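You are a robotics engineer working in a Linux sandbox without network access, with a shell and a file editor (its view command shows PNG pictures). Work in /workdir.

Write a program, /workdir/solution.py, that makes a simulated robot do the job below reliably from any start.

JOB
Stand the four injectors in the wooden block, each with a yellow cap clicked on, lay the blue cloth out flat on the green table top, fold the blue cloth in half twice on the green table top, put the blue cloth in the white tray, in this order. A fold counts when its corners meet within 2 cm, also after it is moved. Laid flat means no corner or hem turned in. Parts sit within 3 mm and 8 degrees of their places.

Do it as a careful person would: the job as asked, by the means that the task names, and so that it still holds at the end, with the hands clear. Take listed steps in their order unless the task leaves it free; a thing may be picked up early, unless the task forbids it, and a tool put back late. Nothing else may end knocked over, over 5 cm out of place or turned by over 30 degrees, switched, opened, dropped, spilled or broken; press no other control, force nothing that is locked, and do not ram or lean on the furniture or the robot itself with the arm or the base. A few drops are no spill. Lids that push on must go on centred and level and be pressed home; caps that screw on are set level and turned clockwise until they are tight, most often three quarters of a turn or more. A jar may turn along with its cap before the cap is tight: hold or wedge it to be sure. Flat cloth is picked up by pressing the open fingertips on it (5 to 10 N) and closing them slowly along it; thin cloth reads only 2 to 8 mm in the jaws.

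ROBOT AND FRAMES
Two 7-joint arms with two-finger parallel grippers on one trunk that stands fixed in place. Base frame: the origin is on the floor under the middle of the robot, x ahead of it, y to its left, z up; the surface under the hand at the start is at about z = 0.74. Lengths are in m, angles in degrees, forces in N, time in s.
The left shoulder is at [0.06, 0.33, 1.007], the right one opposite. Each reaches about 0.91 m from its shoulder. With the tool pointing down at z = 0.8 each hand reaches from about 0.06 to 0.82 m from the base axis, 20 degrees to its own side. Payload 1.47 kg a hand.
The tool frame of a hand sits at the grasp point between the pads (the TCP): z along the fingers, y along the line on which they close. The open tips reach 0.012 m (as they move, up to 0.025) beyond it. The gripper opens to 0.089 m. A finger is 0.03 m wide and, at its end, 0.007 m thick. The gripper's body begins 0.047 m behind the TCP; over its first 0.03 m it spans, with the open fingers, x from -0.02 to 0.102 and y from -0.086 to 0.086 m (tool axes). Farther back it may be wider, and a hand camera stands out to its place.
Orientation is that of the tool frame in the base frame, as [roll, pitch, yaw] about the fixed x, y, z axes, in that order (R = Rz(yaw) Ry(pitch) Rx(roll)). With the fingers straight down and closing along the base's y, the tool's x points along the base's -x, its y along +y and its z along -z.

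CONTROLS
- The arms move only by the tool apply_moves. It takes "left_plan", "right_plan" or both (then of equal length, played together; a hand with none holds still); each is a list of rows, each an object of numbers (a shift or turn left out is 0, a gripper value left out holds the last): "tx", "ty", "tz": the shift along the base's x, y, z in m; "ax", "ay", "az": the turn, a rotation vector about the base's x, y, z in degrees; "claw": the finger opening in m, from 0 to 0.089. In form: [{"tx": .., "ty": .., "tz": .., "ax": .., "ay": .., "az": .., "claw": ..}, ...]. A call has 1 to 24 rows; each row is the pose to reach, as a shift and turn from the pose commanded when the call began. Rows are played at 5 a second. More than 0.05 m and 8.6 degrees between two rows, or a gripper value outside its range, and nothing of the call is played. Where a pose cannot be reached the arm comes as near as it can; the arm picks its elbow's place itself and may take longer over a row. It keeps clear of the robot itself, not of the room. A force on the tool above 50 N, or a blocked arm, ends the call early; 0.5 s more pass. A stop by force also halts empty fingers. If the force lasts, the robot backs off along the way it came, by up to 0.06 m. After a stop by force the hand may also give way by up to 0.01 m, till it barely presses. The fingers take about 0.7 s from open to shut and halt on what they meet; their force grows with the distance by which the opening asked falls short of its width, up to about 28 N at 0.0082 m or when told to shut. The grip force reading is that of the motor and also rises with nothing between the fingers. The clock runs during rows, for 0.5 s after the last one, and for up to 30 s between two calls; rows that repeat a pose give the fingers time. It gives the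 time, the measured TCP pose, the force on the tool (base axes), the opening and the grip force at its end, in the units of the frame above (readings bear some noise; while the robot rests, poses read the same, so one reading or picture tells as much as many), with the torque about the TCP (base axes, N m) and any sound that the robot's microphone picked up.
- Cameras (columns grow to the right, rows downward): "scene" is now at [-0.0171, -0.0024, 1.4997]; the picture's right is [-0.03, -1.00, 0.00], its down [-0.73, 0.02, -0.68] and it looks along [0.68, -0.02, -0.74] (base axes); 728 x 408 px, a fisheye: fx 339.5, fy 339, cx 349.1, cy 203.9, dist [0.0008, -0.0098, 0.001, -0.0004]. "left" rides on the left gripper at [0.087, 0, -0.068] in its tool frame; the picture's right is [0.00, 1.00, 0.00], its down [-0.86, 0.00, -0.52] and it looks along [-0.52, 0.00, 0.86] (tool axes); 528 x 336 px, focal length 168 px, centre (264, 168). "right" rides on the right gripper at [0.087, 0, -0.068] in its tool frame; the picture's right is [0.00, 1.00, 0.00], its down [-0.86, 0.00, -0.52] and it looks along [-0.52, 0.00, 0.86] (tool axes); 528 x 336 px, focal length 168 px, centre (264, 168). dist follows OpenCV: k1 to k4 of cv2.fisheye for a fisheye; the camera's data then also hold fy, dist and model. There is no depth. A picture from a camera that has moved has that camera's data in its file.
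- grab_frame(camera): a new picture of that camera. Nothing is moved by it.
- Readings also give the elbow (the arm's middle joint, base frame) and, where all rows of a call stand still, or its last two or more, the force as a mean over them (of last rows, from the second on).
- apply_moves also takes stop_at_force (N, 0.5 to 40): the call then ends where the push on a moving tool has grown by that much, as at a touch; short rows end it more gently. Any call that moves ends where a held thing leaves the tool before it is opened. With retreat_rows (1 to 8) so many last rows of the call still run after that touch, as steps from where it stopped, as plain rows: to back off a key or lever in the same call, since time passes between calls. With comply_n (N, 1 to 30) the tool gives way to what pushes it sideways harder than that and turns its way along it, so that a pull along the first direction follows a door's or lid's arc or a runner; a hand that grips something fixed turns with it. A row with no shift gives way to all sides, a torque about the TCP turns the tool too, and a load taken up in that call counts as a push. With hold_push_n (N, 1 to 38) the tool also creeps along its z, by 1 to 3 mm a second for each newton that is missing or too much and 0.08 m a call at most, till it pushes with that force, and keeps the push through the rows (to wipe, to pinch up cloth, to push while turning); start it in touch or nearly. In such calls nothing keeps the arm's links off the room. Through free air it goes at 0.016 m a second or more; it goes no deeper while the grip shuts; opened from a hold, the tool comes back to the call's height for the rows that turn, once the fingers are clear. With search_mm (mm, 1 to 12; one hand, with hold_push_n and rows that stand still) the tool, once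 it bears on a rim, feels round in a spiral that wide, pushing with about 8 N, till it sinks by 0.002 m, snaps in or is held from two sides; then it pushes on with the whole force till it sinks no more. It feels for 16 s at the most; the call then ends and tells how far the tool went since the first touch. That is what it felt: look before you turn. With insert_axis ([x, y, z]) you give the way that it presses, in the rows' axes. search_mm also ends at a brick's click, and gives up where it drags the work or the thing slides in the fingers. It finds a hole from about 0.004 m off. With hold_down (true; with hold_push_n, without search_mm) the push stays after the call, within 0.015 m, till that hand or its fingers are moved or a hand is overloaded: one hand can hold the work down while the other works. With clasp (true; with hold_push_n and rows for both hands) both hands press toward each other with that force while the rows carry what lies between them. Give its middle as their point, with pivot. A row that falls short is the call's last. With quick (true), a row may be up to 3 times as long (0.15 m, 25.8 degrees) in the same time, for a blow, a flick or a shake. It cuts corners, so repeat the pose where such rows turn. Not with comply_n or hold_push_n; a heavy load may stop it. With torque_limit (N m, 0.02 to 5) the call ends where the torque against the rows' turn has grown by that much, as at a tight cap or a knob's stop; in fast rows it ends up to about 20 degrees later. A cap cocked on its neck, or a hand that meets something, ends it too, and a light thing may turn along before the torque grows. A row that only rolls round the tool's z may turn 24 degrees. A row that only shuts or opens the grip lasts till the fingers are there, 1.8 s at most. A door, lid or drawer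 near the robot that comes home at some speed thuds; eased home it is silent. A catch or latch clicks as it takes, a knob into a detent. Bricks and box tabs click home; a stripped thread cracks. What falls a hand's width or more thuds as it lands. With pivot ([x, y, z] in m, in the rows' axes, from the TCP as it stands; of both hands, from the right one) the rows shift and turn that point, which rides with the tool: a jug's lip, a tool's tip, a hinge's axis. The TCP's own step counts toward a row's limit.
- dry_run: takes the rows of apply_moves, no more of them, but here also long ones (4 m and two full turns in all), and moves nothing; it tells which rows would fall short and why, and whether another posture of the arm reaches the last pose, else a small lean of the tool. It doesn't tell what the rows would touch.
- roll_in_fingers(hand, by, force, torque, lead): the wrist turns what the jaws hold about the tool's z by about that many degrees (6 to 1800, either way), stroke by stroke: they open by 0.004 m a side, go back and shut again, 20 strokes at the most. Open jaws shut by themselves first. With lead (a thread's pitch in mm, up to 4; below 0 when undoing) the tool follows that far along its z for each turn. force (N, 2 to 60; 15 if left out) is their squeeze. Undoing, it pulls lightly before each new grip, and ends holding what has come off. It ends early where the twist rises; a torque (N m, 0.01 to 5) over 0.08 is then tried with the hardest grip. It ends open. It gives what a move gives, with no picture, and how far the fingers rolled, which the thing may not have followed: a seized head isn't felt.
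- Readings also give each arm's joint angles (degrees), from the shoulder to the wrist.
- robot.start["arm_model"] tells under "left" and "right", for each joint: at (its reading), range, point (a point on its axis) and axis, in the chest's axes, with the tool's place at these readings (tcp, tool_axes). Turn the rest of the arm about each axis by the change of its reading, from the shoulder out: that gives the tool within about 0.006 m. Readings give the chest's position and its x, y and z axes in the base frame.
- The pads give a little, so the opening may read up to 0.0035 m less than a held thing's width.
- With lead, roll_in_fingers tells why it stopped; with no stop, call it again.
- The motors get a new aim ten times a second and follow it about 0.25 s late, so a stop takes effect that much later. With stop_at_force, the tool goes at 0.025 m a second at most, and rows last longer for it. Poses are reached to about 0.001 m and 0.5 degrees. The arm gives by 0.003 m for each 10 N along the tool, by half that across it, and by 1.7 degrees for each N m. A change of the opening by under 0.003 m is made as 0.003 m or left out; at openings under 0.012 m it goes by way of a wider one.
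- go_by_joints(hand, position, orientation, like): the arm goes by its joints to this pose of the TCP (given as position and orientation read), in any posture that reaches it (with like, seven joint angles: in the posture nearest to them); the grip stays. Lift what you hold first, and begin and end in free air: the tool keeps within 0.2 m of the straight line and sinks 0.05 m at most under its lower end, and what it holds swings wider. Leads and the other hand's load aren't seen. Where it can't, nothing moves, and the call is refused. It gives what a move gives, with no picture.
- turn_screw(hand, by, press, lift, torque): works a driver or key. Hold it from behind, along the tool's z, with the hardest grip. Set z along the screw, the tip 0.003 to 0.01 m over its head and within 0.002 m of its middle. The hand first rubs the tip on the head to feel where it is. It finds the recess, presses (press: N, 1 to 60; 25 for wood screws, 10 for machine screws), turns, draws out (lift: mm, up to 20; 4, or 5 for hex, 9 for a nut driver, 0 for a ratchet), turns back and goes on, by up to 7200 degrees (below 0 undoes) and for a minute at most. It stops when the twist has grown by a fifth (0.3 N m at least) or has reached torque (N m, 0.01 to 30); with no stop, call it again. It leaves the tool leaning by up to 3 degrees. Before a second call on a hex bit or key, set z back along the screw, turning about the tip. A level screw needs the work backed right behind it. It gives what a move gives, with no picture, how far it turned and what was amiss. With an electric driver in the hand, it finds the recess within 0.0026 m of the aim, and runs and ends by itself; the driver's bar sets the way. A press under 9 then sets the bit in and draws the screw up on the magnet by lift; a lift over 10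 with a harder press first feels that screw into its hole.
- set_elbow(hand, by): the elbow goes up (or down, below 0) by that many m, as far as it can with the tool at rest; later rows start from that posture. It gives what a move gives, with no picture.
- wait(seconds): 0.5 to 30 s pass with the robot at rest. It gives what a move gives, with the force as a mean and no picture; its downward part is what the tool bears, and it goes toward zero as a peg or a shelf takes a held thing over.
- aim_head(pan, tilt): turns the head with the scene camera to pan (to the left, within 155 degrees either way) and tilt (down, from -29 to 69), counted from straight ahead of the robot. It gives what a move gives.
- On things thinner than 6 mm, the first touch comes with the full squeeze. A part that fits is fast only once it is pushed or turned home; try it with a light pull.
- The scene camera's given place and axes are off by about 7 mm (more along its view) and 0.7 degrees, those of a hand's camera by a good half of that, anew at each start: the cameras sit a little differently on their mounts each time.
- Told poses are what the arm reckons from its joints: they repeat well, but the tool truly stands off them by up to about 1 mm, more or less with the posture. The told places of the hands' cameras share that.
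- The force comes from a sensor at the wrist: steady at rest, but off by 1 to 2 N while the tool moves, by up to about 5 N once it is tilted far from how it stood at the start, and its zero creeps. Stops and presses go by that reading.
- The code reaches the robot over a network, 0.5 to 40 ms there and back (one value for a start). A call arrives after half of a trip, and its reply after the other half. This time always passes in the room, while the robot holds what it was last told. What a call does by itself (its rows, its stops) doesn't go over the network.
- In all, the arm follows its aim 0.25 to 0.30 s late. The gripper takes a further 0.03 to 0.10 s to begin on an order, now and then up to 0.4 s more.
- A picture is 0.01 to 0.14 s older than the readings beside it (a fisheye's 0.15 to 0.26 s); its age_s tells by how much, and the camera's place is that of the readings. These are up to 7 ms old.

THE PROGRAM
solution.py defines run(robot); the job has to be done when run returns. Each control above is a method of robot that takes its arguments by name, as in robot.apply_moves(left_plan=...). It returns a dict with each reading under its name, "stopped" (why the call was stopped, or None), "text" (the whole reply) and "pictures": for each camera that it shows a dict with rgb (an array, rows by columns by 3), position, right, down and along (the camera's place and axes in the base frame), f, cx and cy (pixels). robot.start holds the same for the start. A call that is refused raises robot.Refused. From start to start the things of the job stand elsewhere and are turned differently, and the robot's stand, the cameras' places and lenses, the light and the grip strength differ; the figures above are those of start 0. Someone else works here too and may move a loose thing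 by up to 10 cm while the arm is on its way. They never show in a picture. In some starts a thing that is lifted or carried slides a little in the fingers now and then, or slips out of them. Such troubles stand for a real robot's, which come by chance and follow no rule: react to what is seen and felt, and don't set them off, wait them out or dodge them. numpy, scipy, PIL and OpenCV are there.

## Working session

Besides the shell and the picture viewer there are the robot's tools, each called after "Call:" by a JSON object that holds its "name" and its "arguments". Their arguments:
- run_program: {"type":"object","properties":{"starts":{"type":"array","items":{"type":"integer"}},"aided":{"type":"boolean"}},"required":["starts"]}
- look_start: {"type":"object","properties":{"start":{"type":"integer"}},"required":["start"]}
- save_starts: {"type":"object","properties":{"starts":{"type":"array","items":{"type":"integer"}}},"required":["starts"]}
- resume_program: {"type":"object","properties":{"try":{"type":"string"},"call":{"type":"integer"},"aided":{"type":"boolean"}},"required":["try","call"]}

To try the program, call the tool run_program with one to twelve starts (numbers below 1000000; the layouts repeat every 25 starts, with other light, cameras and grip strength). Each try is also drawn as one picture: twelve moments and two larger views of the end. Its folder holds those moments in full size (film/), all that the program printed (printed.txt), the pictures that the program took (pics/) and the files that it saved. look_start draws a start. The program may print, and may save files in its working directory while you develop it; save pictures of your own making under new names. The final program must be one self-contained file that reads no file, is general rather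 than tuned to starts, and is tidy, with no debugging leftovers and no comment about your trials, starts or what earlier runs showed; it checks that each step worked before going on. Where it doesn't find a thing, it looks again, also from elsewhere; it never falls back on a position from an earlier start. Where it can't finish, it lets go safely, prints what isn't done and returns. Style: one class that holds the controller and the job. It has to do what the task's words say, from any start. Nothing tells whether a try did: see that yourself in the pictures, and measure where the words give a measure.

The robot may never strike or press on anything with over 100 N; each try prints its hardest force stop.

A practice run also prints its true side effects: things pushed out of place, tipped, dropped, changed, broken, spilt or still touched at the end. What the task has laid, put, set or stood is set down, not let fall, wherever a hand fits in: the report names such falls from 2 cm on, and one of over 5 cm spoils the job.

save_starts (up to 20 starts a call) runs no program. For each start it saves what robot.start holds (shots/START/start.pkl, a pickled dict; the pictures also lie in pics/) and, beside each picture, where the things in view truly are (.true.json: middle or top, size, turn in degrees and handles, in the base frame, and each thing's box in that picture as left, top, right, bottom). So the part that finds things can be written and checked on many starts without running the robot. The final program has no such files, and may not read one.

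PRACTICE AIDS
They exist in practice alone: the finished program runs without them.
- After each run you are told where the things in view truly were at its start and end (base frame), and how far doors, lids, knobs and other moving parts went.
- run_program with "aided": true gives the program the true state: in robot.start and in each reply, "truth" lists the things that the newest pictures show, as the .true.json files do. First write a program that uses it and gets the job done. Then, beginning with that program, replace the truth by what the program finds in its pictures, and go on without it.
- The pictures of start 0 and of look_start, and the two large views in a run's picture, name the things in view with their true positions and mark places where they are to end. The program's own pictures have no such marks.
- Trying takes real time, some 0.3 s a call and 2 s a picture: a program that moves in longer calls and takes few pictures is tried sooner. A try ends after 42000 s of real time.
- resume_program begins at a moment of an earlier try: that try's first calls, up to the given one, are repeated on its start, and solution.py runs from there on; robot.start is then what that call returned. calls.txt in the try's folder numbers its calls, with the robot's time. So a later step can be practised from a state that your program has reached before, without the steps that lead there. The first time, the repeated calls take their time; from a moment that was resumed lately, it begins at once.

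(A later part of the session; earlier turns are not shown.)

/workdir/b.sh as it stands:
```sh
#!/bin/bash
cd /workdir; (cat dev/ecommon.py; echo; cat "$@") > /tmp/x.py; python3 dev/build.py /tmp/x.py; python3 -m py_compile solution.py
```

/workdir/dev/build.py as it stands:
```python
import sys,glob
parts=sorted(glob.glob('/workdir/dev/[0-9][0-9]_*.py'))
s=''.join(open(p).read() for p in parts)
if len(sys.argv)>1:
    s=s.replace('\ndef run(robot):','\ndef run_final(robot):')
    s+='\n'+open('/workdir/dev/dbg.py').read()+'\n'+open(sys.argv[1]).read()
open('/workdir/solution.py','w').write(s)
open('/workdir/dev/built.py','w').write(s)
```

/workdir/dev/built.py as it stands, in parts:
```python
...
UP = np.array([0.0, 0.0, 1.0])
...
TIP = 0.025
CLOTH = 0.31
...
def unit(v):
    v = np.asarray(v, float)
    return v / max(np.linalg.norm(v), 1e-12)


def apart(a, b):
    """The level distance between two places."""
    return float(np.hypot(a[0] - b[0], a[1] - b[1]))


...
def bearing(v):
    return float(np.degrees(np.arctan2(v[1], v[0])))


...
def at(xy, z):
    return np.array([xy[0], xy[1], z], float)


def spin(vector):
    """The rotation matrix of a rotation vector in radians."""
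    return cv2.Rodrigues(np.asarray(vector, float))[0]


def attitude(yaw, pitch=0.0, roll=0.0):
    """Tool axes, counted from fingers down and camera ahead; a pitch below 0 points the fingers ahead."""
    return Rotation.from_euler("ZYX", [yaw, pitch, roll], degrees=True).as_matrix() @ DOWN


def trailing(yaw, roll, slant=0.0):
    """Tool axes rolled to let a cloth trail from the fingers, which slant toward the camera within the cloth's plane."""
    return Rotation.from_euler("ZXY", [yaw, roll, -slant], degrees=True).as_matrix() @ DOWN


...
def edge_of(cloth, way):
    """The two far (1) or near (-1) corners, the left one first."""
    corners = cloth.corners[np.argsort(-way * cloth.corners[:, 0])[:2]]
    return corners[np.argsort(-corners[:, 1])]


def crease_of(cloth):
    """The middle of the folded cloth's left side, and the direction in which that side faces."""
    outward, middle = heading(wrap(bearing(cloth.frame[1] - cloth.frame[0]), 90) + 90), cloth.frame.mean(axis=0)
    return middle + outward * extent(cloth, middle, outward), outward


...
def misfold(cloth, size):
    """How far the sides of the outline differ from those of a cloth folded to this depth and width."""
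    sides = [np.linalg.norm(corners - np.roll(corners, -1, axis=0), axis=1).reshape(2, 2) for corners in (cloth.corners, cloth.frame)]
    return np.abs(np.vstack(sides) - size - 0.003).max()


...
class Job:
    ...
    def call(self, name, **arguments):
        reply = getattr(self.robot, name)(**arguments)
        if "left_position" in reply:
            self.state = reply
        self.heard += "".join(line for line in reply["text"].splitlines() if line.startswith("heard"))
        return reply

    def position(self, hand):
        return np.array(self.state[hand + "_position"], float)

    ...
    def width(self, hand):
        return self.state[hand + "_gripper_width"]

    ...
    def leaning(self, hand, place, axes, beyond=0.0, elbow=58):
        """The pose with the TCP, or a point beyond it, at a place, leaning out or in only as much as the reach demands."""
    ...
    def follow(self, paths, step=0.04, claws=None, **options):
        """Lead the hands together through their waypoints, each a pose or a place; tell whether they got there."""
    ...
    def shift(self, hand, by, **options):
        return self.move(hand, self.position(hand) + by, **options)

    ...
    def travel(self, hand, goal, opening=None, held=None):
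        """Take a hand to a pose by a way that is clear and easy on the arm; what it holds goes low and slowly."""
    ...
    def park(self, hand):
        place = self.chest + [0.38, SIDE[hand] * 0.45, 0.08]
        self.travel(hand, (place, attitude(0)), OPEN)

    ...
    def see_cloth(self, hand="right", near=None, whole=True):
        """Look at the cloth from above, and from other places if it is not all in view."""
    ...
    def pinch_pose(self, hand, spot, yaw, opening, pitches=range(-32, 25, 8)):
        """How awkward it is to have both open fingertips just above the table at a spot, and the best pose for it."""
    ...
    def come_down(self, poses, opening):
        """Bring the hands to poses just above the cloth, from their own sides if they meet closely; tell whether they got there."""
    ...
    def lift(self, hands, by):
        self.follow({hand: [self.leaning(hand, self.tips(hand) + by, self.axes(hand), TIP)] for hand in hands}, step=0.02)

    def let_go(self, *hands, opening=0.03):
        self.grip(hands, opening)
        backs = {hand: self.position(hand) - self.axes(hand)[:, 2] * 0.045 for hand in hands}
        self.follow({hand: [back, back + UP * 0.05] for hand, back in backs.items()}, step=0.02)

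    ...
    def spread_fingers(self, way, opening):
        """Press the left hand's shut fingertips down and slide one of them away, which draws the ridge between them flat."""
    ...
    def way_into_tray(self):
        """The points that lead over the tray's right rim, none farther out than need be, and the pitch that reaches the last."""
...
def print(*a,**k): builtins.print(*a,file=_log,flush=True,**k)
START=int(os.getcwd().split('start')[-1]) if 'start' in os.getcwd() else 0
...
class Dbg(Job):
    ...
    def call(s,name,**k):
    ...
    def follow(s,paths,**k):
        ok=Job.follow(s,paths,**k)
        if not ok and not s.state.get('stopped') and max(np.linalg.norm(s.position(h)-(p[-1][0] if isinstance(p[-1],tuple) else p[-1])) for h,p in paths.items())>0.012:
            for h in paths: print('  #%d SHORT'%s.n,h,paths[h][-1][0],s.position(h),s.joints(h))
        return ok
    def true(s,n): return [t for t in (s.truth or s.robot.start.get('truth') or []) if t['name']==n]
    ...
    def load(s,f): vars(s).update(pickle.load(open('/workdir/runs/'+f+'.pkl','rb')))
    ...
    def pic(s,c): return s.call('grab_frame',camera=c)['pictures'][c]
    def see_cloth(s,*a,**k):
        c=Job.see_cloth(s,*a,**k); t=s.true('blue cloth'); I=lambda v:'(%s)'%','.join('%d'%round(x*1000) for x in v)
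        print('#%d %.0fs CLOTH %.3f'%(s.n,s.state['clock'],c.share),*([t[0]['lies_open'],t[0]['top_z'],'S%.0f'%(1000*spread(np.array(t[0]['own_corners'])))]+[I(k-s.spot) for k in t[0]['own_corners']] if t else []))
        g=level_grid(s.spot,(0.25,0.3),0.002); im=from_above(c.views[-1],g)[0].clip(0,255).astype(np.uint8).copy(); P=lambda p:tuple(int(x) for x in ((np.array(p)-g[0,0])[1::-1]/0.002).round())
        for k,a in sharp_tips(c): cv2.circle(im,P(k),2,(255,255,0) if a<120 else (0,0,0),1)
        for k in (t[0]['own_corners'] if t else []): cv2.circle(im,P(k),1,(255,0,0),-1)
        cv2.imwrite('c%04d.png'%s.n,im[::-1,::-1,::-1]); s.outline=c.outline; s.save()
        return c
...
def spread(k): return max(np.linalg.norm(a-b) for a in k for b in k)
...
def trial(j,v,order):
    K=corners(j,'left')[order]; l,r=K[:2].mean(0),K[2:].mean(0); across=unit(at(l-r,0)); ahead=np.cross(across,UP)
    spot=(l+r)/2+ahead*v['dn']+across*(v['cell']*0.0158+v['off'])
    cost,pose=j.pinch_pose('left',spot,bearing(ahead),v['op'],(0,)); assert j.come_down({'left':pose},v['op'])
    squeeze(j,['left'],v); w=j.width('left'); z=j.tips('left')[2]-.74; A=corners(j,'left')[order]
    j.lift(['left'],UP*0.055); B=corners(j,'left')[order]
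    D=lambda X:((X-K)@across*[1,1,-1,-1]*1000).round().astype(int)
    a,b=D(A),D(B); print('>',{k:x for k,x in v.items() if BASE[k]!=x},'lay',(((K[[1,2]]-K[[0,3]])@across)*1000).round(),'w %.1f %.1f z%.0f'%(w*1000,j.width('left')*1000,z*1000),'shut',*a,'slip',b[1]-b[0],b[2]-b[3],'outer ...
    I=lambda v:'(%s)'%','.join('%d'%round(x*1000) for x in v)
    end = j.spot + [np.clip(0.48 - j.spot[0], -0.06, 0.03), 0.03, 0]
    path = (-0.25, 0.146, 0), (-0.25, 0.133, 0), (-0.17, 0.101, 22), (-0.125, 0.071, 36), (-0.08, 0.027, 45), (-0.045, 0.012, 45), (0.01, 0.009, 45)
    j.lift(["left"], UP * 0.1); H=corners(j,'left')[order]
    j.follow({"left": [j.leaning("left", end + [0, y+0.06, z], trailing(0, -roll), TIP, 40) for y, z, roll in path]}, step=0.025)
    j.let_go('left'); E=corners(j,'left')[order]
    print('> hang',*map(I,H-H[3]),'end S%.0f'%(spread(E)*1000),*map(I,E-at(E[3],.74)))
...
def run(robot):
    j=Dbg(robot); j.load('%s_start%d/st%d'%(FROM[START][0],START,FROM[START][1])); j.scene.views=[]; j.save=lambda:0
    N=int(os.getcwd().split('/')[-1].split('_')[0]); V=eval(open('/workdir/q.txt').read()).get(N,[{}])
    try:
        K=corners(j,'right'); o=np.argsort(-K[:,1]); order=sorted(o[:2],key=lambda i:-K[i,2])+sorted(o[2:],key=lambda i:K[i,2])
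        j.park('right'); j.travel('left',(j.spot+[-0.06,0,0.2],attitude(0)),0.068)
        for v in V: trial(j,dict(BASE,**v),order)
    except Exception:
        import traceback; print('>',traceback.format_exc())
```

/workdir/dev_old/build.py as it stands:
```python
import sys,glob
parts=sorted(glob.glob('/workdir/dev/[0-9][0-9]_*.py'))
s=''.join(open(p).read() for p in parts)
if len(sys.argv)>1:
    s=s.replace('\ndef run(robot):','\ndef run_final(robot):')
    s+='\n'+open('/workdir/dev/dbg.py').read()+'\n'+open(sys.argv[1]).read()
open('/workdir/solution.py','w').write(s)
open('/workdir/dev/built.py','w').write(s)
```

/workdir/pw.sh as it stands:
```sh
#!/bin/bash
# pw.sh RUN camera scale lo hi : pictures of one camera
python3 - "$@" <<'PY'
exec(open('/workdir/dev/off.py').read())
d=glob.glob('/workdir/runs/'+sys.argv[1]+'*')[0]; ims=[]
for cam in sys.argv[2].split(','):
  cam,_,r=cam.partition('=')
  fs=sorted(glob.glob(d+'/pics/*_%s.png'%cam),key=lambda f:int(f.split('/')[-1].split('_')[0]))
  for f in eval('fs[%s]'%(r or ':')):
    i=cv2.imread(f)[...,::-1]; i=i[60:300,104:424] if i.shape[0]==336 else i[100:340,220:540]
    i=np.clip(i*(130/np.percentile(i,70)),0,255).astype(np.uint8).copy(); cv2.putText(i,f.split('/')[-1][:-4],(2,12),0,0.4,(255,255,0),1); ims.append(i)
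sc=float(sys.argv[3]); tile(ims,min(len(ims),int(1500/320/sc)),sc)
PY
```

```bash
cd /workdir; ls runs/*/k0*.png | tail -30; cat km.sh; cat z.sh; cat p2.sh; nproc; cat dev/10_motion.py
```

```text
runs/042_start126/k0010.png
runs/042_start126/k0022.png
runs/042_start126/k0034.png
runs/042_start126/k0046.png
runs/042_start126/k0057.png
runs/043_start126/k0028.png
runs/044_start126/k0047.png
runs/051_start151/k0438.png
runs/051_start152/k0270.png
runs/051_start153/k0255.png
runs/051_start154/k0256.png
runs/051_start156/k0321.png
runs/051_start157/k0306.png
runs/051_start158/k0267.png
runs/051_start159/k0332.png
runs/051_start161/k0253.png
runs/051_start163/k0873.png
runs/051_start164/k0321.png
#!/bin/bash
# km.sh scale RUN... : montage of corner close-ups, one row per run
python3 - "$@" <<'PY'
import sys,glob,cv2,numpy as np
sc=float(sys.argv[1]); ims=[]
for r in sys.argv[2:]:
  for f in sorted(glob.glob('/workdir/runs/%s*/k0*.png'%r)):
    i=cv2.resize(cv2.imread(f),None,fx=sc,fy=sc,interpolation=cv2.INTER_AREA); cv2.putText(i,f.split('start')[1].replace('/k0',':')[:-4],(2,10),0,0.35,(0,255,255),1); ims.append(i)
cols=min(len(ims),int(1500/ims[0].shape[1]))
while len(ims)%cols: ims.append(ims[0]*0)
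cv2.imwrite('/workdir/pics/m.png',np.vstack([np.hstack(ims[i:i+cols]) for i in range(0,len(ims),cols)]))
PY
#!/bin/bash
# z.sh RUN size name... : crops round the blue cloth
python3 - "$@" <<'PY'
import sys,glob,cv2,numpy as np
ims=[]; size=int(sys.argv[2])
for run in sys.argv[1].split(','):
  d=glob.glob('/workdir/runs/'+run+'*')[0]
  for a in sys.argv[3:]:
    cam,_,r=a.partition('=')
    fs=sorted(glob.glob(d+'/pics/*_%s.png'%cam),key=lambda f:int(f.split('/')[-1].split('_')[0]))
    for f in (eval('fs[%s]'%r) if ':' in r else [fs[int(k)] for k in r.split(',')]):
        i=cv2.imread(f); g=i.astype(float); m=((g[...,0]>1.3*g[...,1])&(g[...,0]>1.7*g[...,2])&(g[...,0]>50)).astype(np.uint8)
        n,l,s,c=cv2.connectedComponentsWithStats(cv2.dilate(m,np.ones((9,9)))); x,y,w,h=s[1+np.argmax(s[1:,4]),:4]; r_=int(max(w,h)*0.55)
        i=cv2.resize(cv2.getRectSubPix(i,(2*r_,2*r_),(x+w/2,y+h/2)),(size,size),interpolation=cv2.INTER_CUBIC)
        i=np.clip(i*(190/np.percentile(g[...,0][m>0],70)),0,255).astype(np.uint8); cv2.putText(i,run+' '+f.split('/')[-1][:-4],(2,12),0,0.4,(0,255,255),1); ims.append(i)
cols=min(len(ims),1500//size)
while len(ims)%cols: ims.append(ims[0]*0)
cv2.imwrite('/workdir/pics/m.png',np.vstack([np.hstack(ims[k:k+cols]) for k in range(0,len(ims),cols)]))
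PY
#!/bin/bash
cd /workdir; c=$1; sc=$2; shift; shift; for r in "$@"; do ./pw.sh $r $c $sc; cp pics/m.png /tmp/p_$r.png; done
python3 -c "
import cv2,sys,numpy as np; I=[cv2.imread('/tmp/p_%s.png'%r) for r in sys.argv[1:]]; W=max(i.shape[1] for i in I); cv2.imwrite('pics/m.png',np.vstack([np.pad(i,((0,0),(0,W-i.shape[1]),(0,0))) for i in I]))" "$@"
2

class Job:
    """The controller of the two arms, and the job that they do."""

    def __init__(self, robot):
        self.robot = robot
        self.state = robot.start
        self.models = {hand: Record(**{key: np.array(value, float) for key, value in robot.start["arm_model"][hand].items()})
                       for hand in HANDS}
        self.chest = np.array(robot.start["chest position"], float)
        self.mounts = {hand: np.zeros(6) for hand in HANDS}
        self.gains = {hand: np.ones(3, np.float32) for hand in HANDS}
        self.scene = Record(table=0.74, boxes={}, things=[], heaps=[], edges=None, area=None)
        self.heard = ""
        self.least_room = ROOMY
        self.failed = []
        self.doubted = []
        self.slid = {}
        self.clicked = set()
        self.spot = None
        self.taken = None
        self.facing = {}
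        self.steps_done = 0

    # ------------------------------------------------------------------ readings

    def call(self, name, **arguments):
        reply = getattr(self.robot, name)(**arguments)
        if "left_position" in reply:
            self.state = reply
        self.heard += "".join(line for line in reply["text"].splitlines() if line.startswith("heard"))
        return reply

    def position(self, hand):
        return np.array(self.state[hand + "_position"], float)

    def axes(self, hand):
        return Rotation.from_euler("xyz", self.state[hand + "_orientation"], degrees=True).as_matrix()

    def joints(self, hand):
        return np.array(self.state[hand + "_joint angles"], float)

    def width(self, hand):
        return self.state[hand + "_gripper_width"]

    def force(self, hand):
        return np.array(self.state[hand + "_force"], float)

    # ------------------------------------------------------------------ postures

    def azimuth(self, hand, place):
        """The direction from the hand's shoulder to a place."""
        return bearing(np.asarray(place) - self.chest - self.models[hand].point[0])

    def posture(self, hand, place, axes, near=None):
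        """The joint angles of the plain elbow-up posture for a pose, or None; near is a posture to go on from."""
        if near is None:
            swing = self.azimuth(hand, place - 0.2 * axes[:, 2])
            twist = wrap(bearing(axes[:, 0] + np.cross(axes[:, 1], -UP)) - swing)
            joints = np.array([-SIDE[hand] * swing, 0.0, 0.0, 110.0, 0.0, 70.0, SIDE[hand] * twist])
        else:
            joints = np.array(near, float)
        moving = [0, 1, 3, 4, 5, 6]
        for _ in range(30):
            reached, turned, jacobian, _ = arm_chain(self.models[hand], joints)
            miss = np.r_[place - self.chest - reached, cv2.Rodrigues(axes @ turned.T)[0][:, 0]]
            if np.abs(miss).max() < 0.001:
                if near is None:
                    joints[6] = wrap(joints[6])
                return joints
            part = jacobian[:, moving]
            change = np.degrees(np.linalg.solve(part.T @ part + 1e-4 * np.eye(6), part.T @ miss))
            joints[moving] += change * min(1.0, 20.0 / np.abs(change).max())
        return None

    def path_strain(self, hand, poses):
        """The worst strain of the arm along a path of poses."""
        joints, worst = None, 0.0
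        for place, axes in self.between(poses, 0.06, 20.0):
            joints = self.posture(hand, place, axes, joints)
            if joints is not None and place is poses[0][0] and apart(place, self.position(hand)) < 0.002:
                joints[6] = self.joints(hand)[6] + wrap(joints[6] - self.joints(hand)[6])
            worst = max(worst, strain(joints))
            if worst > 2:
                break
        return worst

    def leaning(self, hand, place, axes, beyond=0.0, elbow=58):
        """The pose with the TCP, or a point beyond it, at a place, leaning out or in only as much as the reach demands."""
        across = heading(self.azimuth(hand, place) - 90)
        for lean in range(0, 76, 4) if apart(place, self.chest + self.models[hand].point[0]) > 0.4 else range(0, -62, -4):
            turned = spin(across * np.radians(lean)) @ axes
            if within_reach(self.posture(hand, place - beyond * turned[:, 2], turned), elbow):
                break
        return place - beyond * turned[:, 2], turned

    # ------------------------------------------------------------------ moving

    @staticmethod
    def steps(start, end, step, turn):
        angle = Rotation.from_matrix(end[1] @ start[1].T).magnitude()
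        return max(int(np.ceil(max(np.linalg.norm(end[0] - start[0]) / step, np.degrees(angle) / turn) - 1e-6)), 1)

    @staticmethod
    def leg(start, end, count):
        vector = Rotation.from_matrix(end[1] @ start[1].T).as_rotvec()
        return [(start[0] + (end[0] - start[0]) * part, spin(vector * part) @ start[1])
                for part in np.arange(1, count + 1) / count]

    def between(self, poses, step, turn):
        """The poses along a path, no farther apart than a step and a turn."""
        return poses[:1] + [pose for start, end in zip(poses, poses[1:])
                            for pose in self.leg(start, end, self.steps(start, end, step, turn))]

    def pose(self, hand):
        return self.position(hand), self.axes(hand)

    def follow(self, paths, step=0.04, claws=None, **options):
        """Lead the hands together through their waypoints, each a pose or a place; tell whether they got there."""
        while True:
            ends, tracks = {hand: self.pose(hand) for hand in paths}, {hand: [] for hand in paths}
            for points in zip(*paths.values()):
                starts = ends
                ends = {hand: (np.asarray(point[0], float), point[1]) if isinstance(point, tuple)
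                        else (np.asarray(point, float), starts[hand][1]) for hand, point in zip(paths, points)}
                count = max(self.steps(starts[hand], ends[hand], step, 7.5) for hand in paths)
                for hand in paths:
                    tracks[hand] += self.leg(starts[hand], ends[hand], count)
            plans = {}
            for hand, track in tracks.items():
                place, axes = self.pose(hand)
                rows = [dict(zip(("tx", "ty", "tz", "ax", "ay", "az"), map(float, np.r_[
                    goal - place, Rotation.from_matrix(turned @ axes.T).as_rotvec(degrees=True)]))) for goal, turned in track[:22]]
                if claws and hand in claws:
                    rows = [dict(row, claw=float(claws[hand])) for row in rows]
                plans[hand + "_plan"] = rows + rows[-1:] * (2 if len(track) <= 22 else 0)
            if self.call("apply_moves", **plans, **options)["stopped"]:
                return False
            missed = max(np.linalg.norm(self.position(hand) - track[:22][-1][0]) for hand, track in tracks.items())
            paths = {hand: track[22:] for hand, track in tracks.items()}
            if missed > 0.04 or not any(paths.values()):
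                return missed < 0.005

    def move(self, hand, place, axes=None, claw=None, **options):
        goal = (place, self.axes(hand) if axes is None else axes)
        return self.follow({hand: [goal]}, claws=None if claw is None else {hand: claw}, **options)

    def shift(self, hand, by, **options):
        return self.move(hand, self.position(hand) + by, **options)

    def grip(self, hands, opening):
        hands = [hands] if isinstance(hands, str) else hands
        self.call("apply_moves", **{hand + "_plan": [{"claw": float(opening)}] for hand in hands})

    def swing(self, hand, place, axes):
        """Go by the joints, through free air, to a pose in the plain posture; tell whether the arm could."""
        joints = self.posture(hand, np.asarray(place, float), axes)
        try:
            if joints is not None:
                self.call("go_by_joints", hand=hand, position=[float(v) for v in place], like=[float(v) for v in joints],
                          orientation=[float(v) for v in Rotation.from_matrix(axes).as_euler("xyz", degrees=True)])
        except self.robot.Refused:
            if DEBUG: print('  swing refused')
            return False
        return joints is not None

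    def raise_elbow(self, hand):
        """The elbow sags outward as the arm works, which costs reach; put it back on top."""
        if abs(np.prod(np.sin(np.radians(self.joints(hand)[1:3])))) > 0.35:
            self.call("set_elbow", hand=hand, by=0.3)

    def route(self, room, body, poses, low):
        """A path raised to pass over all that lies below it: on one level, or low, with the lie of the land."""
        steps = self.between(poses, 0.012, 7.0)
        places, heights = np.array([place for place, _ in steps]), np.zeros(len(steps))
        ends = places[[0, -1], 2]
        points = placed(body, [(at(place, 0), axes) for place, axes in steps])
        for level in np.arange(ends.min() + 0.25, ends.min() - 0.001, -0.01):
            unknown = heights == 0
            if unknown.any():
                heights[unknown] = np.where(clearance(room, points[unknown] + UP * level) < 0.012, level + 0.01, 0)
        heights = ndimage.maximum_filter1d(np.maximum(heights, ends.min()), 3)
        if not low:
            return [(at(place, max(place[2], heights.max())), axes) for place, axes in poses]
        heights[[0, -1]] = np.maximum(heights[[0, -1]], ends)
        order = np.arange(len(steps))
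        heights = (heights - 0.012 * np.abs(order[:, None] - order)).max(axis=1)
        return [(at(place, height), axes) for (place, axes), height in zip(steps, heights)]

    def travel(self, hand, goal, opening=None, held=None):
        """Take a hand to a pose by a way that is clear and easy on the arm; what it holds goes low and slowly."""
        start, room = self.pose(hand), obstacles(self.scene, *([held.thing] if held else []))
        widths = np.linspace(self.width(hand), self.width(hand) if opening is None else opening, 3)
        body = np.vstack([gripper_points(width) for width in set(widths.round(3))] + ([held.skin] if held else []))
        middle, options = (start[0] + goal[0]) / 2, []
        for twist in (None, 0, 60, -60, 110, -110):
            midway = [] if twist is None else [self.leaning(hand, middle, attitude(self.azimuth(hand, middle) + twist))]
            way = self.route(room, body, [start, *midway, goal], held)
            options.append((self.path_strain(hand, [start, *way, goal]), way))
            if options[-1][0] < 1.05:
                break
        worst, way = min(options, key=lambda option: option[0])
        tight = clearance(room, placed(body, [start, goal])) < 0.012
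        if tight[0]:
            self.move(hand, *way[0], step=0.015, stop_at_force=15)
        self.raise_elbow(hand)
        high = max(goal[0][2], self.scene.table + 0.24)
        if worst > 0.2 + max(1.4, *(strain(self.posture(hand, *end)) for end in (start, goal))):
            self.move(hand, *self.leaning(hand, at(start[0], max(start[0][2], high)), start[1]))
            if not self.swing(hand, *self.leaning(hand, at(goal[0], high), goal[1])):
                return False
            way = way[-1:]
        way = way if held else [pose for pose in way for _ in range(2)]
        arrived = self.follow({hand: way + ([] if tight[1] else [goal])}, step=0.018 if held else 0.04,
                              claws=None if opening is None else {hand: opening})
        self.raise_elbow(hand)
        return self.move(hand, *goal, step=0.015, stop_at_force=8) if arrived and tight[1] else arrived
```

```bash
cd /workdir; cat dev/11_looking.py; cat dev/02_pictures.py
```

```text
    # ------------------------------------------------------------------ looking

    def view(self, hand):
        """A new picture of a hand's camera, with its pose and its colours set right."""
        self.call("wait", seconds=0.5)
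        view = make_view(self.call("grab_frame", camera=hand)["pictures"][hand], self.mounts[hand], self.gains[hand])
        if self.width(hand) < OPEN - 0.004:
            points, hidden = gripper_points(round(self.width(hand), 3)), np.zeros(view.free.shape, np.uint8)
            for side, low, high in product((1, -1), (-0.016,), (0.03,)):
                finger = points[(side * points[:, 1] >= 0) & (points[:, 2] > low) & (points[:, 2] < high)]
                cv2.fillConvexPoly(hidden, cv2.convexHull(project(view, placed(finger, [self.pose(hand)])[0]).astype(np.int32)), 1)
            hidden[250:] = 1
            view.free = view.free & (cv2.dilate(hidden, np.ones((9, 9), np.uint8)) == 0)
        return read_colours(view)

    def watch(self, hand, eye, targets, liked=None):
        """A view of some places from an eye point, or from as little above it as the hand's room allows."""
        room, now = obstacles(self.scene), self.axes(hand) if liked is None else liked
        best, body = (np.inf, None), np.vstack([gripper_points(width) for width in (0.0, 0.045, OPEN)])
        for rise in np.arange(0, 0.2, 0.025):
            place, options = np.asarray(eye, float) + UP * rise, []
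            for yaw, pitch in product(range(-170, 180, 20), (0, -15, -30, -45)):
                axes = attitude(yaw, pitch)
                camera = Record(place=place, axes=axes @ CAMERA_AXES, f=185.0, centre=np.array([264.0, 168.0]))
                missed = 1 - sample(gripper_mask(), project(camera, targets)).mean()
                turn = Rotation.from_matrix(axes @ now.T).magnitude()
                options.append((5 * missed + (0.15 if liked is None else 0.8) * turn + 12 * rise + 0.3 * attitude_costs(axes, self.azimuth(hand, place)), axes))
            for cost, axes in sorted(options, key=lambda option: option[0]):
                pose = (place - axes @ CAMERA_AT, axes)
                if cost < best[0] and clearance(room, placed(body, [pose]))[0] > 0.015:
                    effort = strain(self.posture(hand, *pose))
                    if effort < 1.1:
                        best = min(best, (cost + effort ** 2, pose), key=lambda option: option[0])
        if best[1] is not None:
            self.travel(hand, best[1], OPEN)
        return self.view(hand)

    def calibrate(self, hand, middle):
        """Find how the hand's camera sits on its mount, from views of the bare table."""
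        azimuth, pictures = self.azimuth(hand, middle), []
        for twist, pitch, eye in ((-80, -20, (0.07, 0.0, 0.22)), (-45, -28, (-0.05, -0.04, 0.21)), (-25, 0, (0.04, -0.06, 0.18)),
                                  (25, -28, (-0.04, 0.05, 0.25)), (40, 0, (0.08, 0.02, 0.19)), (80, -20, (-0.02, -0.05, 0.22))):
            axes = attitude(azimuth + twist, pitch)
            place = middle + eye - axes @ CAMERA_AT
            while strain(self.posture(hand, place, axes)) > 1.2 and apart(place, middle) < 0.3:
                place = place - heading(azimuth) * 0.02 * np.sign(apart(place, self.chest + self.models[hand].point[0]) - 0.45)
            self.travel(hand, (place, axes), OPEN)
            view = self.view(hand)
            pictures.append(dict(view.picture, rgb=view.rgb))
        self.mounts[hand], residual = mount_error(pictures, middle)
        if DEBUG: print('cal', hand, self.mounts[hand], residual)

    def park(self, hand):
        place = self.chest + [0.38, SIDE[hand] * 0.45, 0.08]
        self.travel(hand, (place, attitude(0)), OPEN)

    def set_up(self):
        """Get to know the cameras and the things that stay where they are."""
        scene, views = self.scene, []
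        for hand in HANDS:
            self.swing(hand, self.chest + [0.42, 0.05 + SIDE[hand] * 0.29, 0.1], attitude(0, -30))
            self.grip(hand, OPEN)
        for hand in HANDS:
            view = self.view(hand)
            shown = view.rgb[is_green(view.rgb) & view.free]
            if len(shown) < 2000:
                raise Trouble("the green table top is not in view")
            self.gains[hand] = TABLE_COLOUR / np.median(shown, axis=0)
            views.append(read_colours(make_view(view.picture, self.mounts[hand], self.gains[hand])))
        middle = at(self.chest + [0.55, 0, 0], scene.table)
        scene.edges = table_edges(views, middle)
        block = find_box(views, "block", middle + [0, 0.1, 0.062], (0.3, 0.5))
        bare = at(block.top + [0.03, -0.33, 0], scene.table)
        self.park("left")
        self.calibrate("right", bare)
        self.park("right")
        self.calibrate("left", bare)
        square = lattice((-0.12, 0, 0.2, 0.42), (-0.25, 0, 0.35), [-0.05])
        views = [self.watch("left", block.top + [0.1, side, 0.36], block.top + square) for side in (-0.15, 0.1)]
        scene.boxes = {"block": find_box(views, "block", block.top, 0.15),
                       "rack": find_box(views, "rack", at(block.top, scene.table + 0.06), 0.18, range(-40, 41, 4)),
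                       "tray": find_box(views, "tray", at(block.top + [0.25, 0, 0], scene.table + 0.022), (0.15, 0.3), range(-44, 46, 4)),
                       "basket": find_box(views, "basket", at(block.top + [0, 0.25, 0], scene.table + 0.045), 0.15, range(-24, 25, 4))}
        self.place_board()
        grid = level_grid(bare + [0, -0.25, 0.02], 0.28, 0.005)
        cloth = grid[ndimage.binary_opening(evidence(views, "blue", grid)[0] > 0.4, iterations=2)]
        if len(cloth):
            scene.heaps = [make_box((cloth.min(axis=0) + cloth.max(axis=0)) / 2 + UP * 0.03, 0.0, np.ptp(cloth, axis=0) + [0.02, 0.02, 0.05])]

    def place_board(self):
        scene, rack = self.scene, self.scene.boxes["rack"]
        board = make_box(rack.top - RACK_ON_BOARD * rack.turn[:, 0] - UP * SIZES["rack"][2], rack.yaw, SIZES["board"])
        scene.boxes["board"] = board
        scene.area = (board.top[:2] + [0.03, -0.17], np.array([0.22, 0.35]))

    def follow_box(self, views, name, reach):
        """Bring a box up to date, on the level where it shows best."""
        old, table = self.scene.boxes[name], self.scene.table
        levels = (table + 0.062, table + 0.05) if name == "block" else (old.top[2],)
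        finds = [find_box(views, name, at(old.top, level), reach, old.yaw + np.arange(-32, 33, 4)) for level in levels]
        found = max(finds, key=lambda box: box.match + box.clearness + 0.1 * (box.top[2] == old.top[2]))
        if found.match > 0.25:
            self.scene.boxes[name] = found

    def survey(self):
        """Find the block, the injectors and the caps anew, looking from more places while some are missing."""
        scene, views = self.scene, []
        eyes = [(0.02, -0.41), (0.02, -0.3), (0.02, -0.17), (0.045, -0.04), (0.045, 0.07), (-0.09, 0.05),
                (-0.08, -0.08), (0.14, 0.0), (-0.03, 0.14), (-0.08, -0.25), (0.12, -0.25)]
        if self.position("left")[1] > scene.boxes["board"].top[1] - 0.1:
            eyes[:6] = eyes[5::-1]
        for eye in eyes:
            board = scene.boxes["board"]
            targets = board.top + lattice(np.linspace(-0.14, 0.16, 5), eye[1] + np.linspace(-0.13, 0.08, 4), [0]) @ board.turn.T
            views.append(self.watch("left", board.top + board.turn @ at(eye, 0.24), targets, attitude(-90, -15)))
            if len(views) in (6, 8, 11):
                self.read_scene(views)
                if len(scene.things) == 8:
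                    break

    def read_scene(self, views):
        scene = self.scene
        self.follow_box(views, "rack", 0.11)
        self.follow_box(views, "block", 0.13)
        self.place_board()
        for view in views:
            prepare(view, scene)
        known, scene.views, scene.things = [thing.seat for thing in scene.things], views, []
        for name in ("block", "rack"):
            for index, hole in enumerate(holes_of(scene.boxes[name])):
                filled = clutter(views, hole) > (0.22 if (name, index) in known else 0.27)
                capped = name == "block" and evidence(views, "cap", hole + lattice((-0.004, 0.004), (-0.004, 0.004), [0.048]))[0].mean() > 0.55
                for kind, height, there in (("injector", 0.002, filled), ("cap", 0.043, filled and capped)):
                    if there:
                        scene.things.append(make_thing(kind, hole + UP * height, UP, (name, index)))
                        claim(views, scene.things[-1])
        for kind in PROFILES:
            scene.things += find_loose(views, scene, kind, max(4 - len(self.things(kind)), 0))

    def things(self, kind, seat=None):
        """The things of a kind: all, those in the block or the rack, or the loose ones."""
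        return [thing for thing in self.scene.things if thing.kind == kind and seat in (None, thing.seat[0])]

    def look_closer(self, thing, eyes):
        """Fit a thing anew to views from close by; tell whether it is still there."""
        scene = self.scene
        views = [self.watch("left", thing.place + eye, thing.place + lattice((-0.035, 0.035), (-0.035, 0.035), [0])) for eye in eyes]
        return self.refit(thing, views + sorted(scene.views, key=lambda view: apart(view.place, thing.place))[:2])

    def refit(self, thing, views):
        scene = self.scene
        for view in views:
            prepare(view, scene)
        for other in scene.things:
            if other is not thing:
                claim(views, other)
        if thing.kind == "cap":
            found = fit_cap(views, scene, [(thing.place, level) for level in supports(scene, thing.place)])
        else:
            found = fit_injector(views, scene, thing)
        if DEBUG and (not found.sound or np.linalg.norm(found.place - thing.place) > 0.003 or found.axis @ thing.axis < 0.99): print('  refit', thing.kind, found.place - thing.place, found.axis, 'mis %.2f sure %.2f' % (found.misfit, found.sure), found.sound)
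        if found.sound and np.linalg.norm(found.place - thing.place) < 0.03:
            vars(thing).update(vars(found), examined=True)
            return True
        self.doubted.append(thing.place)
        return sum(np.linalg.norm(place - thing.place) < 0.008 for place in self.doubted) > 1


# ---------------------------------------------------------------------- pictures

@lru_cache(maxsize=None)
def gripper_mask():
    """The pixels of a hand's picture that its own open gripper leaves free."""
    mask = np.ones((336, 528), np.uint8)
    outline = np.array([(0, 336), (0, 300), (85, 285), (128, 232), (168, 197), (198, 197), (206, 232), (180, 275)])
    cv2.fillPoly(mask, [np.vstack([outline, (outline * [-1, 1] + [528, 0])[::-1]]).astype(np.int32)], 0)
    return mask > 0


def make_view(picture, error, gain=1.0):
    """A picture with its camera's place and axes corrected by the error of the mount."""
    told = np.array([picture["right"], picture["down"], picture["along"]], float).T
    rgb = np.minimum(np.asarray(picture["rgb"], np.float32) * gain, 255 * np.min(gain))
    return Record(picture=picture, rgb=rgb, free=gripper_mask(),
                  place=np.asarray(picture["position"], float) + told @ error[:3], axes=told @ spin(error[3:]),
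                  f=picture["f"], centre=np.array([picture["cx"], picture["cy"]]) - 0.5)


def project(view, points):
    local = (np.asarray(points) - view.place) @ view.axes
    return view.centre + view.f * local[..., :2] / np.maximum(local[..., 2:], 1e-3)


def rays(view, pixels):
    flat = (np.asarray(pixels, float) - view.centre) / view.f
    return np.concatenate([flat, np.ones_like(flat[..., :1])], axis=-1) @ view.axes.T


def on_level(view, pixels, z):
    """Where the rays through these pixels meet the level z."""
    ray = rays(view, pixels)
    return view.place + ray * (z - view.place[2]) / np.minimum(ray[..., 2:], -1e-3)


def sample(image, pixels):
    """An image's values at these pixels, 0 outside it."""
    grid = np.asarray(pixels, np.float32)
    flat = grid if grid.ndim == 3 else grid.reshape(1, -1, 2)
    values = cv2.remap(image.astype(np.float32, copy=False), flat, None, cv2.INTER_LINEAR)
    return values.reshape(grid.shape[:-1] + image.shape[2:])


def level_grid(middle, half, step):
    """Places on the level of a middle point; rows run along x, columns along y."""
    along_x, along_y = (np.arange(-round(h / step), round(h / step) + 1) * step for h in np.broadcast_to(half, 2))
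    return np.asarray(middle, float) + np.stack(np.meshgrid(along_x, along_y, [0.0], indexing="ij"), axis=-1)[:, :, 0]


def from_above(view, grid):
    """The colours that a view shows at the places of a grid, and which of these it sees."""
    pixels = project(view, grid)
    return sample(view.rgb, pixels), sample(view.free, pixels) > 0.99


def tints(rgb):
    """Red against green and blue against green, both free of brightness."""
    logs = np.log(rgb + 6.0)
    return logs[..., 0] - logs[..., 1], logs[..., 2] - logs[..., 1]


def is_green(rgb):
    red, blue = tints(rgb)
    return (red < -0.12) & (blue < -0.06) & (rgb[..., 1] > 25)


def table_matches(views, middle):
    """Pixel pairs that show the same spot of the table's pattern in two views."""
    grid = level_grid(middle, 0.17, 0.001)
    maps = []
    for view in views:
        rgb, seen = from_above(view, grid)
        pattern = np.dstack([tints(rgb)[0], np.log(rgb.sum(axis=-1) + 18.0)])
        pattern = cv2.GaussianBlur(pattern, (0, 0), 1.2) - cv2.GaussianBlur(pattern, (0, 0), 7.0)
        plain = cv2.blur(is_green(rgb).astype(np.float32), (41, 41)) > 0.45
        near = np.linalg.norm(grid - view.place, axis=-1) < 0.34
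        maps.append((pattern, ndimage.minimum_filter(seen, 51, mode="constant") & plain & near))
    matches = []
    for a, b in combinations(range(len(views)), 2):
        usable = maps[a][1] & maps[b][1]
        usable[:36] = usable[-36:] = usable[:, :36] = usable[:, -36:] = False
        spots = cv2.goodFeaturesToTrack(maps[a][0][..., 0].copy(), 40, 0.02, 16, mask=usable.astype(np.uint8), blockSize=15)
        for column, row in [] if spots is None else spots[:, 0].astype(int):
            patch = maps[a][0][row - 17:row + 18, column - 17:column + 18]
            score = cv2.matchTemplate(maps[b][0][row - 35:row + 36, column - 35:column + 36], patch, cv2.TM_CCOEFF_NORMED)
            i, k = np.unravel_index(np.argmax(score), score.shape)
            if score[i, k] > 0.7 and 0 < i < 36 and 0 < k < 36:
                fine = [(s[0] - s[2]) / (2 * (s[0] - 2 * s[1] + s[2]) - 1e-9) for s in (score[i - 1:i + 2, k], score[i, k - 1:k + 2])]
                moved = grid[row, column] + at(np.add(fine, [i - 18, k - 18]) * 0.001, 0)
                matches.append((a, b, *project(views[a], grid[row, column]), *project(views[b], moved)))
    return np.array(matches).reshape(-1, 6)


def mount_error(pictures, middle):
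    """The camera's shift and turn on its mount that make its views of the table agree, and how well they do."""
    error = np.zeros(6)
    for _ in range(2):
        views = [make_view(picture, error) for picture in pictures]
        matches = table_matches(views, middle)
        if len(matches) < 25:
            return error, np.inf

        def misfit(trial):
            ends = np.zeros((2, len(matches), 3))
            for index, (picture, shift) in enumerate(zip(pictures, trial[6:].reshape(-1, 3))):
                view = make_view(dict(picture, rgb=0, position=picture["position"] + shift), trial[:6])
                for end in range(2):
                    own = matches[:, end] == index
                    ends[end, own] = on_level(view, matches[own, 2 + 2 * end:4 + 2 * end], middle[2])
            gaps = (ends[0] - ends[1])[:, :2].ravel() / 0.0005
            return np.r_[gaps / (1 + gaps ** 2) ** 0.25, trial / spreads]

        spreads = np.repeat([0.004, 0.006, 0.0004], [3, 3, 3 * len(pictures)])
        fit = least_squares(misfit, np.r_[error, np.zeros(3 * len(pictures))], x_scale=spreads)
        error = fit.x[:6]
    return error, float(np.median(np.abs(fit.fun)) * 0.0005)
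```

```bash
cd /workdir; ./km.sh 1 051; grep -h " S[0-9]* lat" runs/051_*/log.txt | cut -c1-100 | head -30
```

```text
(no output)
```

View /workdir/pics/m.png

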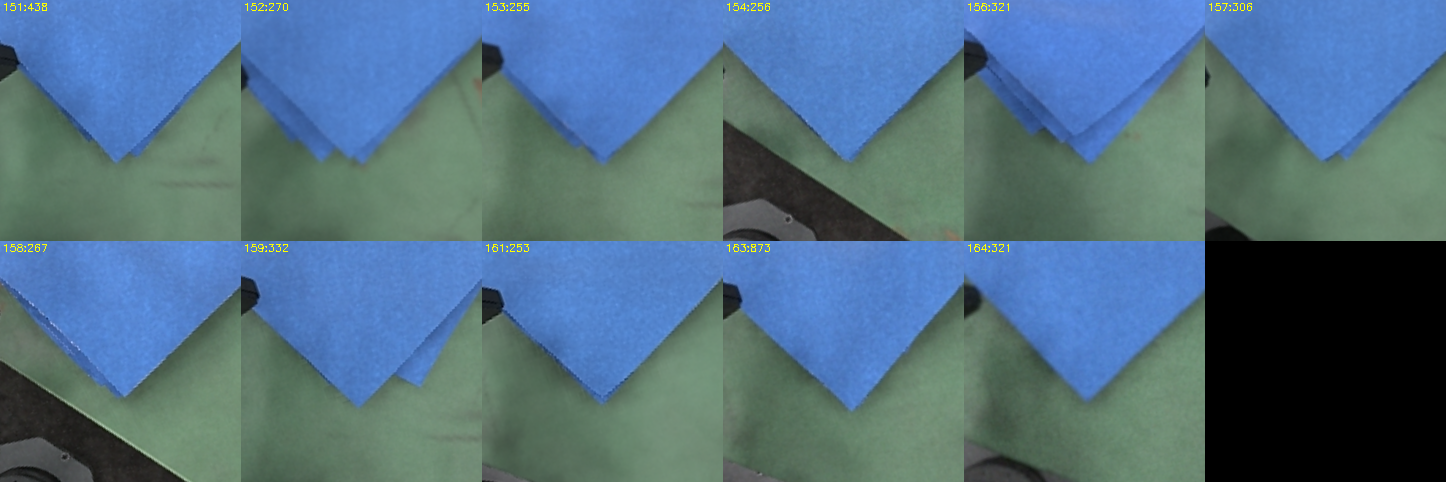

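```bash
cd /workdir; cat dev/off.py; cat > /tmp/a.py <<'EOF'
import re,glob,pickle,sys
exec(open('/workdir/dev/off.py').read())
for d in sorted(glob.glob('/workdir/runs/070_*')):
    L=open(d+'/log.txt').read().split('\n')
    for i,l in enumerate(L):
        m=re.match(r'#(\d+) .*CLOTH ([\d.]+)',l)
        if m and 0.48<float(m[2])<0.56 and 'mis1' in L[i+1] and float(L[i+1].split()[1])<0.012:
            st=pickle.load(open(d+'/st%s.pkl'%m[1],'rb')); K=np.array([eval(x) for x in re.findall(r'\([-\d,]+\)',l)])/1000+st['spot']
            o=st['outline']; box=cv2.boxPoints(cv2.minAreaRect(o[:,:2].astype(np.float32))); mid=o.mean(0)
            fr=np.array(sorted((at(c,o[0,2]) for c in box),key=lambda c:bearing(c-mid))); sides=[unit(b-a) for a,b in zip(fr,np.roll(fr,-1,axis=0))]
            c=Record(corners=np.array([o[np.argmax(o@(b-a))] for b,a in zip(np.roll(sides,1,axis=0),sides)]))
            n,f=edge_of(c,-1),edge_of(c,1); K=K[np.argsort(-K[:,1])]
            print(d[-3:],m[1],'errL %.1f errR %.1f mid %.1f'%((n[0,1]-K[0,1])*1e3,(n[1,1]-K[3,1])*1e3,(n[:,1].mean()-K[:,1].mean())*1e3),'lay %.0f %.0f'%((K[0,1]-K[1,1])*1e3,(K[2,1]-K[3,1])*1e3),'len %.0f far %.0f'%((K[:2,1].mean()-K[2:,1].mean())*1e3,apart(*f)*1e3),'skew %.1f'%((f.mean(0)-n.mean(0))@unit(n[0]-n[1])*1e3),'dx',((K[[0,2],0]-K[[1,3],0])*1e3).round())
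EOF
python3 /tmp/a.py
```

```text
import pickle,time,sys,glob,json
DEBUG=1
exec(''.join(open(p).read() for p in sorted(glob.glob('/workdir/dev/[0-9][0-9]_*.py'))))
np.set_printoptions(precision=3,suppress=True,linewidth=200)
class R: start=pickle.load(open('/workdir/shots/0/start.pkl','rb'))
def synth(bx,by,things,blk=(-8,0),tray=(0.26,-0.06),basket=0):
    j=Job(R); sc=j.scene; b=np.array([bx,by,0.752])
    sc.boxes={'block':make_box(b+[blk[0]/1000,blk[1]/1000,0.05],0,SIZES['block']),'rack':make_box(b+[0.09,0,0.048],0,SIZES['rack']),'tray':make_box(b+[*tray,0.01],0,SIZES['tray']),'basket':make_box(b+[-0.01,0.272+basket,0.033],0,SIZES['basket'])}
    j.place_board(); sc.edges=np.array([[-1,0,-(bx-0.16)],[0,-1,-(by-0.785)]]); sc.views=[]
    for k,p,a in things:
        sc.things.append(make_thing({'i':'injector','c':'cap'}[k],b+np.array(p)/1000,UP if a=='^' else -UP if a=='v' else heading(a)))
    return j
A=lambda m:'(%d,%d,%d)'%tuple(Rotation.from_matrix(m@DOWN).as_euler('ZYX',degrees=True).round())
def show(p):
    print(None if p is None else ('c%.1f'%p.cost,A(p.axes),A(p.axes_there),p.goal.place,p.goal.axis,vars(p.hold)))
def pic(run,n):
    f=glob.glob('/workdir/runs/%s/pics/%03d_*.json'%(run,n))[0]; p=json.load(open(f)); p['rgb']=cv2.imread(f[:-4]+'png')[...,::-1]; return p
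def nums(run,cam='left'): return sorted(int(f.split('/')[-1].split('_')[0]) for f in glob.glob('/workdir/runs/%s/pics/*_%s.png'%(run,cam)))
def state(run,n):
    j=Job(R); vars(j).update(pickle.load(open('/workdir/runs/%s/st%d.pkl'%(run,n),'rb'))); j.scene.views=[]; return j
def tile(ims,cols,sc=1,name='/workdir/pics/m.png'):
    ims=[np.clip(i if i.ndim==3 else np.dstack([i]*3),0,255).astype(np.uint8) for i in ims]
    ims=[cv2.resize(i,None,fx=sc,fy=sc,interpolation=cv2.INTER_CUBIC if sc>1 else cv2.INTER_AREA) for i in ims]
    H=max(i.shape[0] for i in ims);W=max(i.shape[1] for i in ims)
    ims=[np.pad(i,((0,H-i.shape[0]),(0,W-i.shape[1]),(0,0))) for i in ims]
    while len(ims)%cols: ims.append(ims[0]*0)
    cv2.imwrite(name,np.vstack([np.hstack(ims[i:i+cols]) for i in range(0,len(ims),cols)])[...,::-1])
175 355 errL 1.0 errR 5.0 mid 2.5 lay 2 4 len 317 far 314 skew -1.0 dx [0. 1.]
175 636 errL -2.0 errR 1.0 mid 0.0 lay 2 0 len 318 far 316 skew 0.9 dx [0. 1.]
177 242 errL -3.0 errR 3.0 mid -0.2 lay 1 2 len 316 far 312 skew 0.0 dx [-1. -1.]
178 280 errL 0.0 errR 5.0 mid 2.5 lay 2 2 len 313 far 312 skew 1.0 dx [-3. -1.]
179 230 errL 1.0 errR 4.0 mid 3.0 lay 3 1 len 317 far 312 skew -1.0 dx [ 0. -2.]
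179 835 errL -8.0 errR 2.0 mid -2.5 lay 9 7 len 314 far 308 skew -0.1 dx [13. -3.]
181 384 errL 0.0 errR 2.0 mid 0.8 lay 1 2 len 316 far 314 skew -1.1 dx [-1.  3.]
181 901 errL -1.0 errR 5.0 mid 2.0 lay 3 3 len 315 far 312 skew -2.1 dx [  2. -14.]
182 235 errL -2.0 errR 3.0 mid 0.8 lay 2 1 len 316 far 314 skew -2.0 dx [-1.  2.]
183 275 errL 0.0 errR 3.0 mid 1.3 lay 1 2 len 316 far 312 skew 1.9 dx [ 1. -1.]
183 798 errL 0.0 errR 4.0 mid 1.8 lay 1 2 len 316 far 310 skew -2.1 dx [-1.  0.]
184 496 errL 0.0 errR 3.0 mid 1.5 lay 1 1 len 316 far 314 skew -0.0 dx [-1.  1.]
186 262 errL -1.0 errR 3.0 mid 1.0 lay 2 2 len 316 far 314 skew -1.1 dx [-1. -1.]
187 219 errL -2.0 errR 1.0 mid -0.5 lay 4 4 len 315 far 312 skew -2.0 dx [ 1. -1.]
187 498 errL -6.0 errR 0.0 mid -1.7 lay 6 1 len 314 far 310 skew 3.0 dx [-1. -2.]
188 581 errL 0.0 errR 5.0 mid 3.5 lay 6 2 len 315 far 314 skew -4.0 dx [-1.  0.]
189 451 errL -4.0 errR 3.0 mid -0.5 lay 3 3 len 316 far 314 skew 0.0 dx [0. 1.]
```

```bash
cd /workdir; cat > dev/e41.py <<'EOF'
FROM={126:('041',176),183:('070',275)}
I=lambda v:'(%s)'%','.join('%d'%round(x*1000) for x in v)
def corners(j,cam='left'):
    j.pic(cam); return np.array(j.true('blue cloth')[0]['own_corners'])
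def rep(j,tag,order,turn=0):
    E=corners(j)[order]; print('>',tag,'S%.0f'%(spread(E)*1000),*map(I,((E-E[0])@spin(UP*np.radians(turn)))[1:,:2]),'w%.1f'%(j.width('left')*1000)); return E
def squeeze(j,F,way=np.zeros(3)):
    j.call('apply_moves',left_plan=[{}]*3,hold_push_n=F); w0=j.width('left')
    ws=[*np.arange(w0-0.007,0.0125,-0.007)]+[0]*4
    j.call('apply_moves',left_plan=[{'claw':float(w),'tx':float(0.0002*(-1)**i+way[0]*(w0-max(w,0.01))/2),'ty':float(way[1]*(w0-max(w,0.01))/2)} for i,w in enumerate(ws)],hold_push_n=F)
def trial(j,v,order):
    K=corners(j)[order]; l,r=K[:2].mean(0),K[2:].mean(0); across=unit(at(l-r,0)); ahead=np.cross(across,UP)
    spot=(l+r)/2+ahead*v['dn']+across*v['off']
    cost,pose=j.pinch_pose('left',spot,bearing(ahead),v['op'],(0,)); assert j.come_down({'left':pose},v['op'])
    squeeze(j,v['F']); w=j.width('left'); A=corners(j)[order]
    j.lift(['left'],UP*0.055); B=corners(j)[order]
    D=lambda X:((X-K)@across*[1,1,-1,-1]*1000).round().astype(int)
    a,b=D(A),D(B); print('>',{k:x for k,x in v.items() if BASE[k]!=x},'w %.1f %.1f'%(w*1000,j.width('left')*1000),'shut',*a,'slip',b[1]-b[0],b[2]-b[3],'outer',b[0]-b[3])
    end = j.spot + [np.clip(0.48 - j.spot[0], -0.06, 0.03), 0.03, 0]
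    path = (-0.25, 0.146, 0), (-0.25, 0.133, 0), (-0.17, 0.101, 22), (-0.125, 0.071, 36), (-0.08, 0.027, 45), (-0.045, 0.012, 45), (0.01, 0.009, 45)
    j.lift(["left"], UP * 0.1)
    j.follow({"left": [j.leaning("left", end + [0, y+0.06, z], trailing(0, -roll), TIP, 40) for y, z, roll in path]}, step=0.025)
    j.let_go('left'); E=rep(j,'end',order)
    if spread(E)>0.035: return
    c=j.see_cloth('left',j.spot+[0,0.03,0],whole=False); crease,outward=crease_of(c); print('> mis %.1f'%(1000*misfold(c,(CLOTH/2,CLOTH/2))))
    tray, opening, (points, pitch) = j.scene.boxes["tray"], v['op2'], j.way_into_tray()
    spot = crease + outward * (0.004 - opening / 2) + np.cross(UP, outward) * 0.011
    cost,pose=j.pinch_pose('left',spot,bearing(outward)-90,opening,range(pitch,-45,-6)); assert j.come_down({'left':pose},opening)
    squeeze(j,v['F2'],-outward*v['asym']); j.shift('left',UP*0.012,step=0.01); rep(j,'gathered',order)
    axes = spin(UP * np.radians(tray.yaw + 90 - bearing(outward))) @ j.axes("left")
    ahead = [point for point in points[:-1] if (point - spot) @ tray.turn[:, 1] > 0.03] + points[-1:]
    j.follow({"left": [j.position("left") + outward * 0.025 + UP * 0.005, *(j.leaning("left", point, axes, TIP, 30) for point in ahead)]}, step=0.018)
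    rep(j,'drawn p%d'%pitch,order,tray.yaw)
    j.spread_fingers(tray.turn[:, 1], opening + 0.005); j.let_go("left", opening=max(j.width("left"), 0.03)); rep(j,'spread',order,tray.yaw)
    c=j.see_cloth('left',tray.top,whole=False); print('> mis %.1f'%(1000*misfold(c,(CLOTH/2,CLOTH/2))))
BASE=dict(F=9,op=0.086,dn=0.067,off=0,op2=0.064,F2=9,asym=1)
def run(robot):
    j=Dbg(robot); j.load('%s_start%d/st%d'%(FROM[START][0],START,FROM[START][1])); j.scene.views=[]; j.save=lambda:0
    N=int(os.getcwd().split('/')[-1].split('_')[0]); V=eval(open('/workdir/q.txt').read()).get(N,[{}])
    try:
        K=corners(j,'right'); o=np.argsort(-K[:,1]); order=sorted(o[:2],key=lambda i:-K[i,2])+sorted(o[2:],key=lambda i:K[i,2])
        j.park('right'); j.travel('left',(j.spot+[-0.06,0,0.2],attitude(0)),0.086)
        for v in V: trial(j,dict(BASE,**v),order)
    except Exception:
        import traceback; print('>',traceback.format_exc())
EOF
echo "{87:[dict(off=0.002)],88:[dict(off=-0.002,asym=0)],89:[dict(off=0.002,asym=0)],90:[dict(off=-0.002)]}" > q.txt; ./b.sh dev/e41.py
```

```text
(no output)
```

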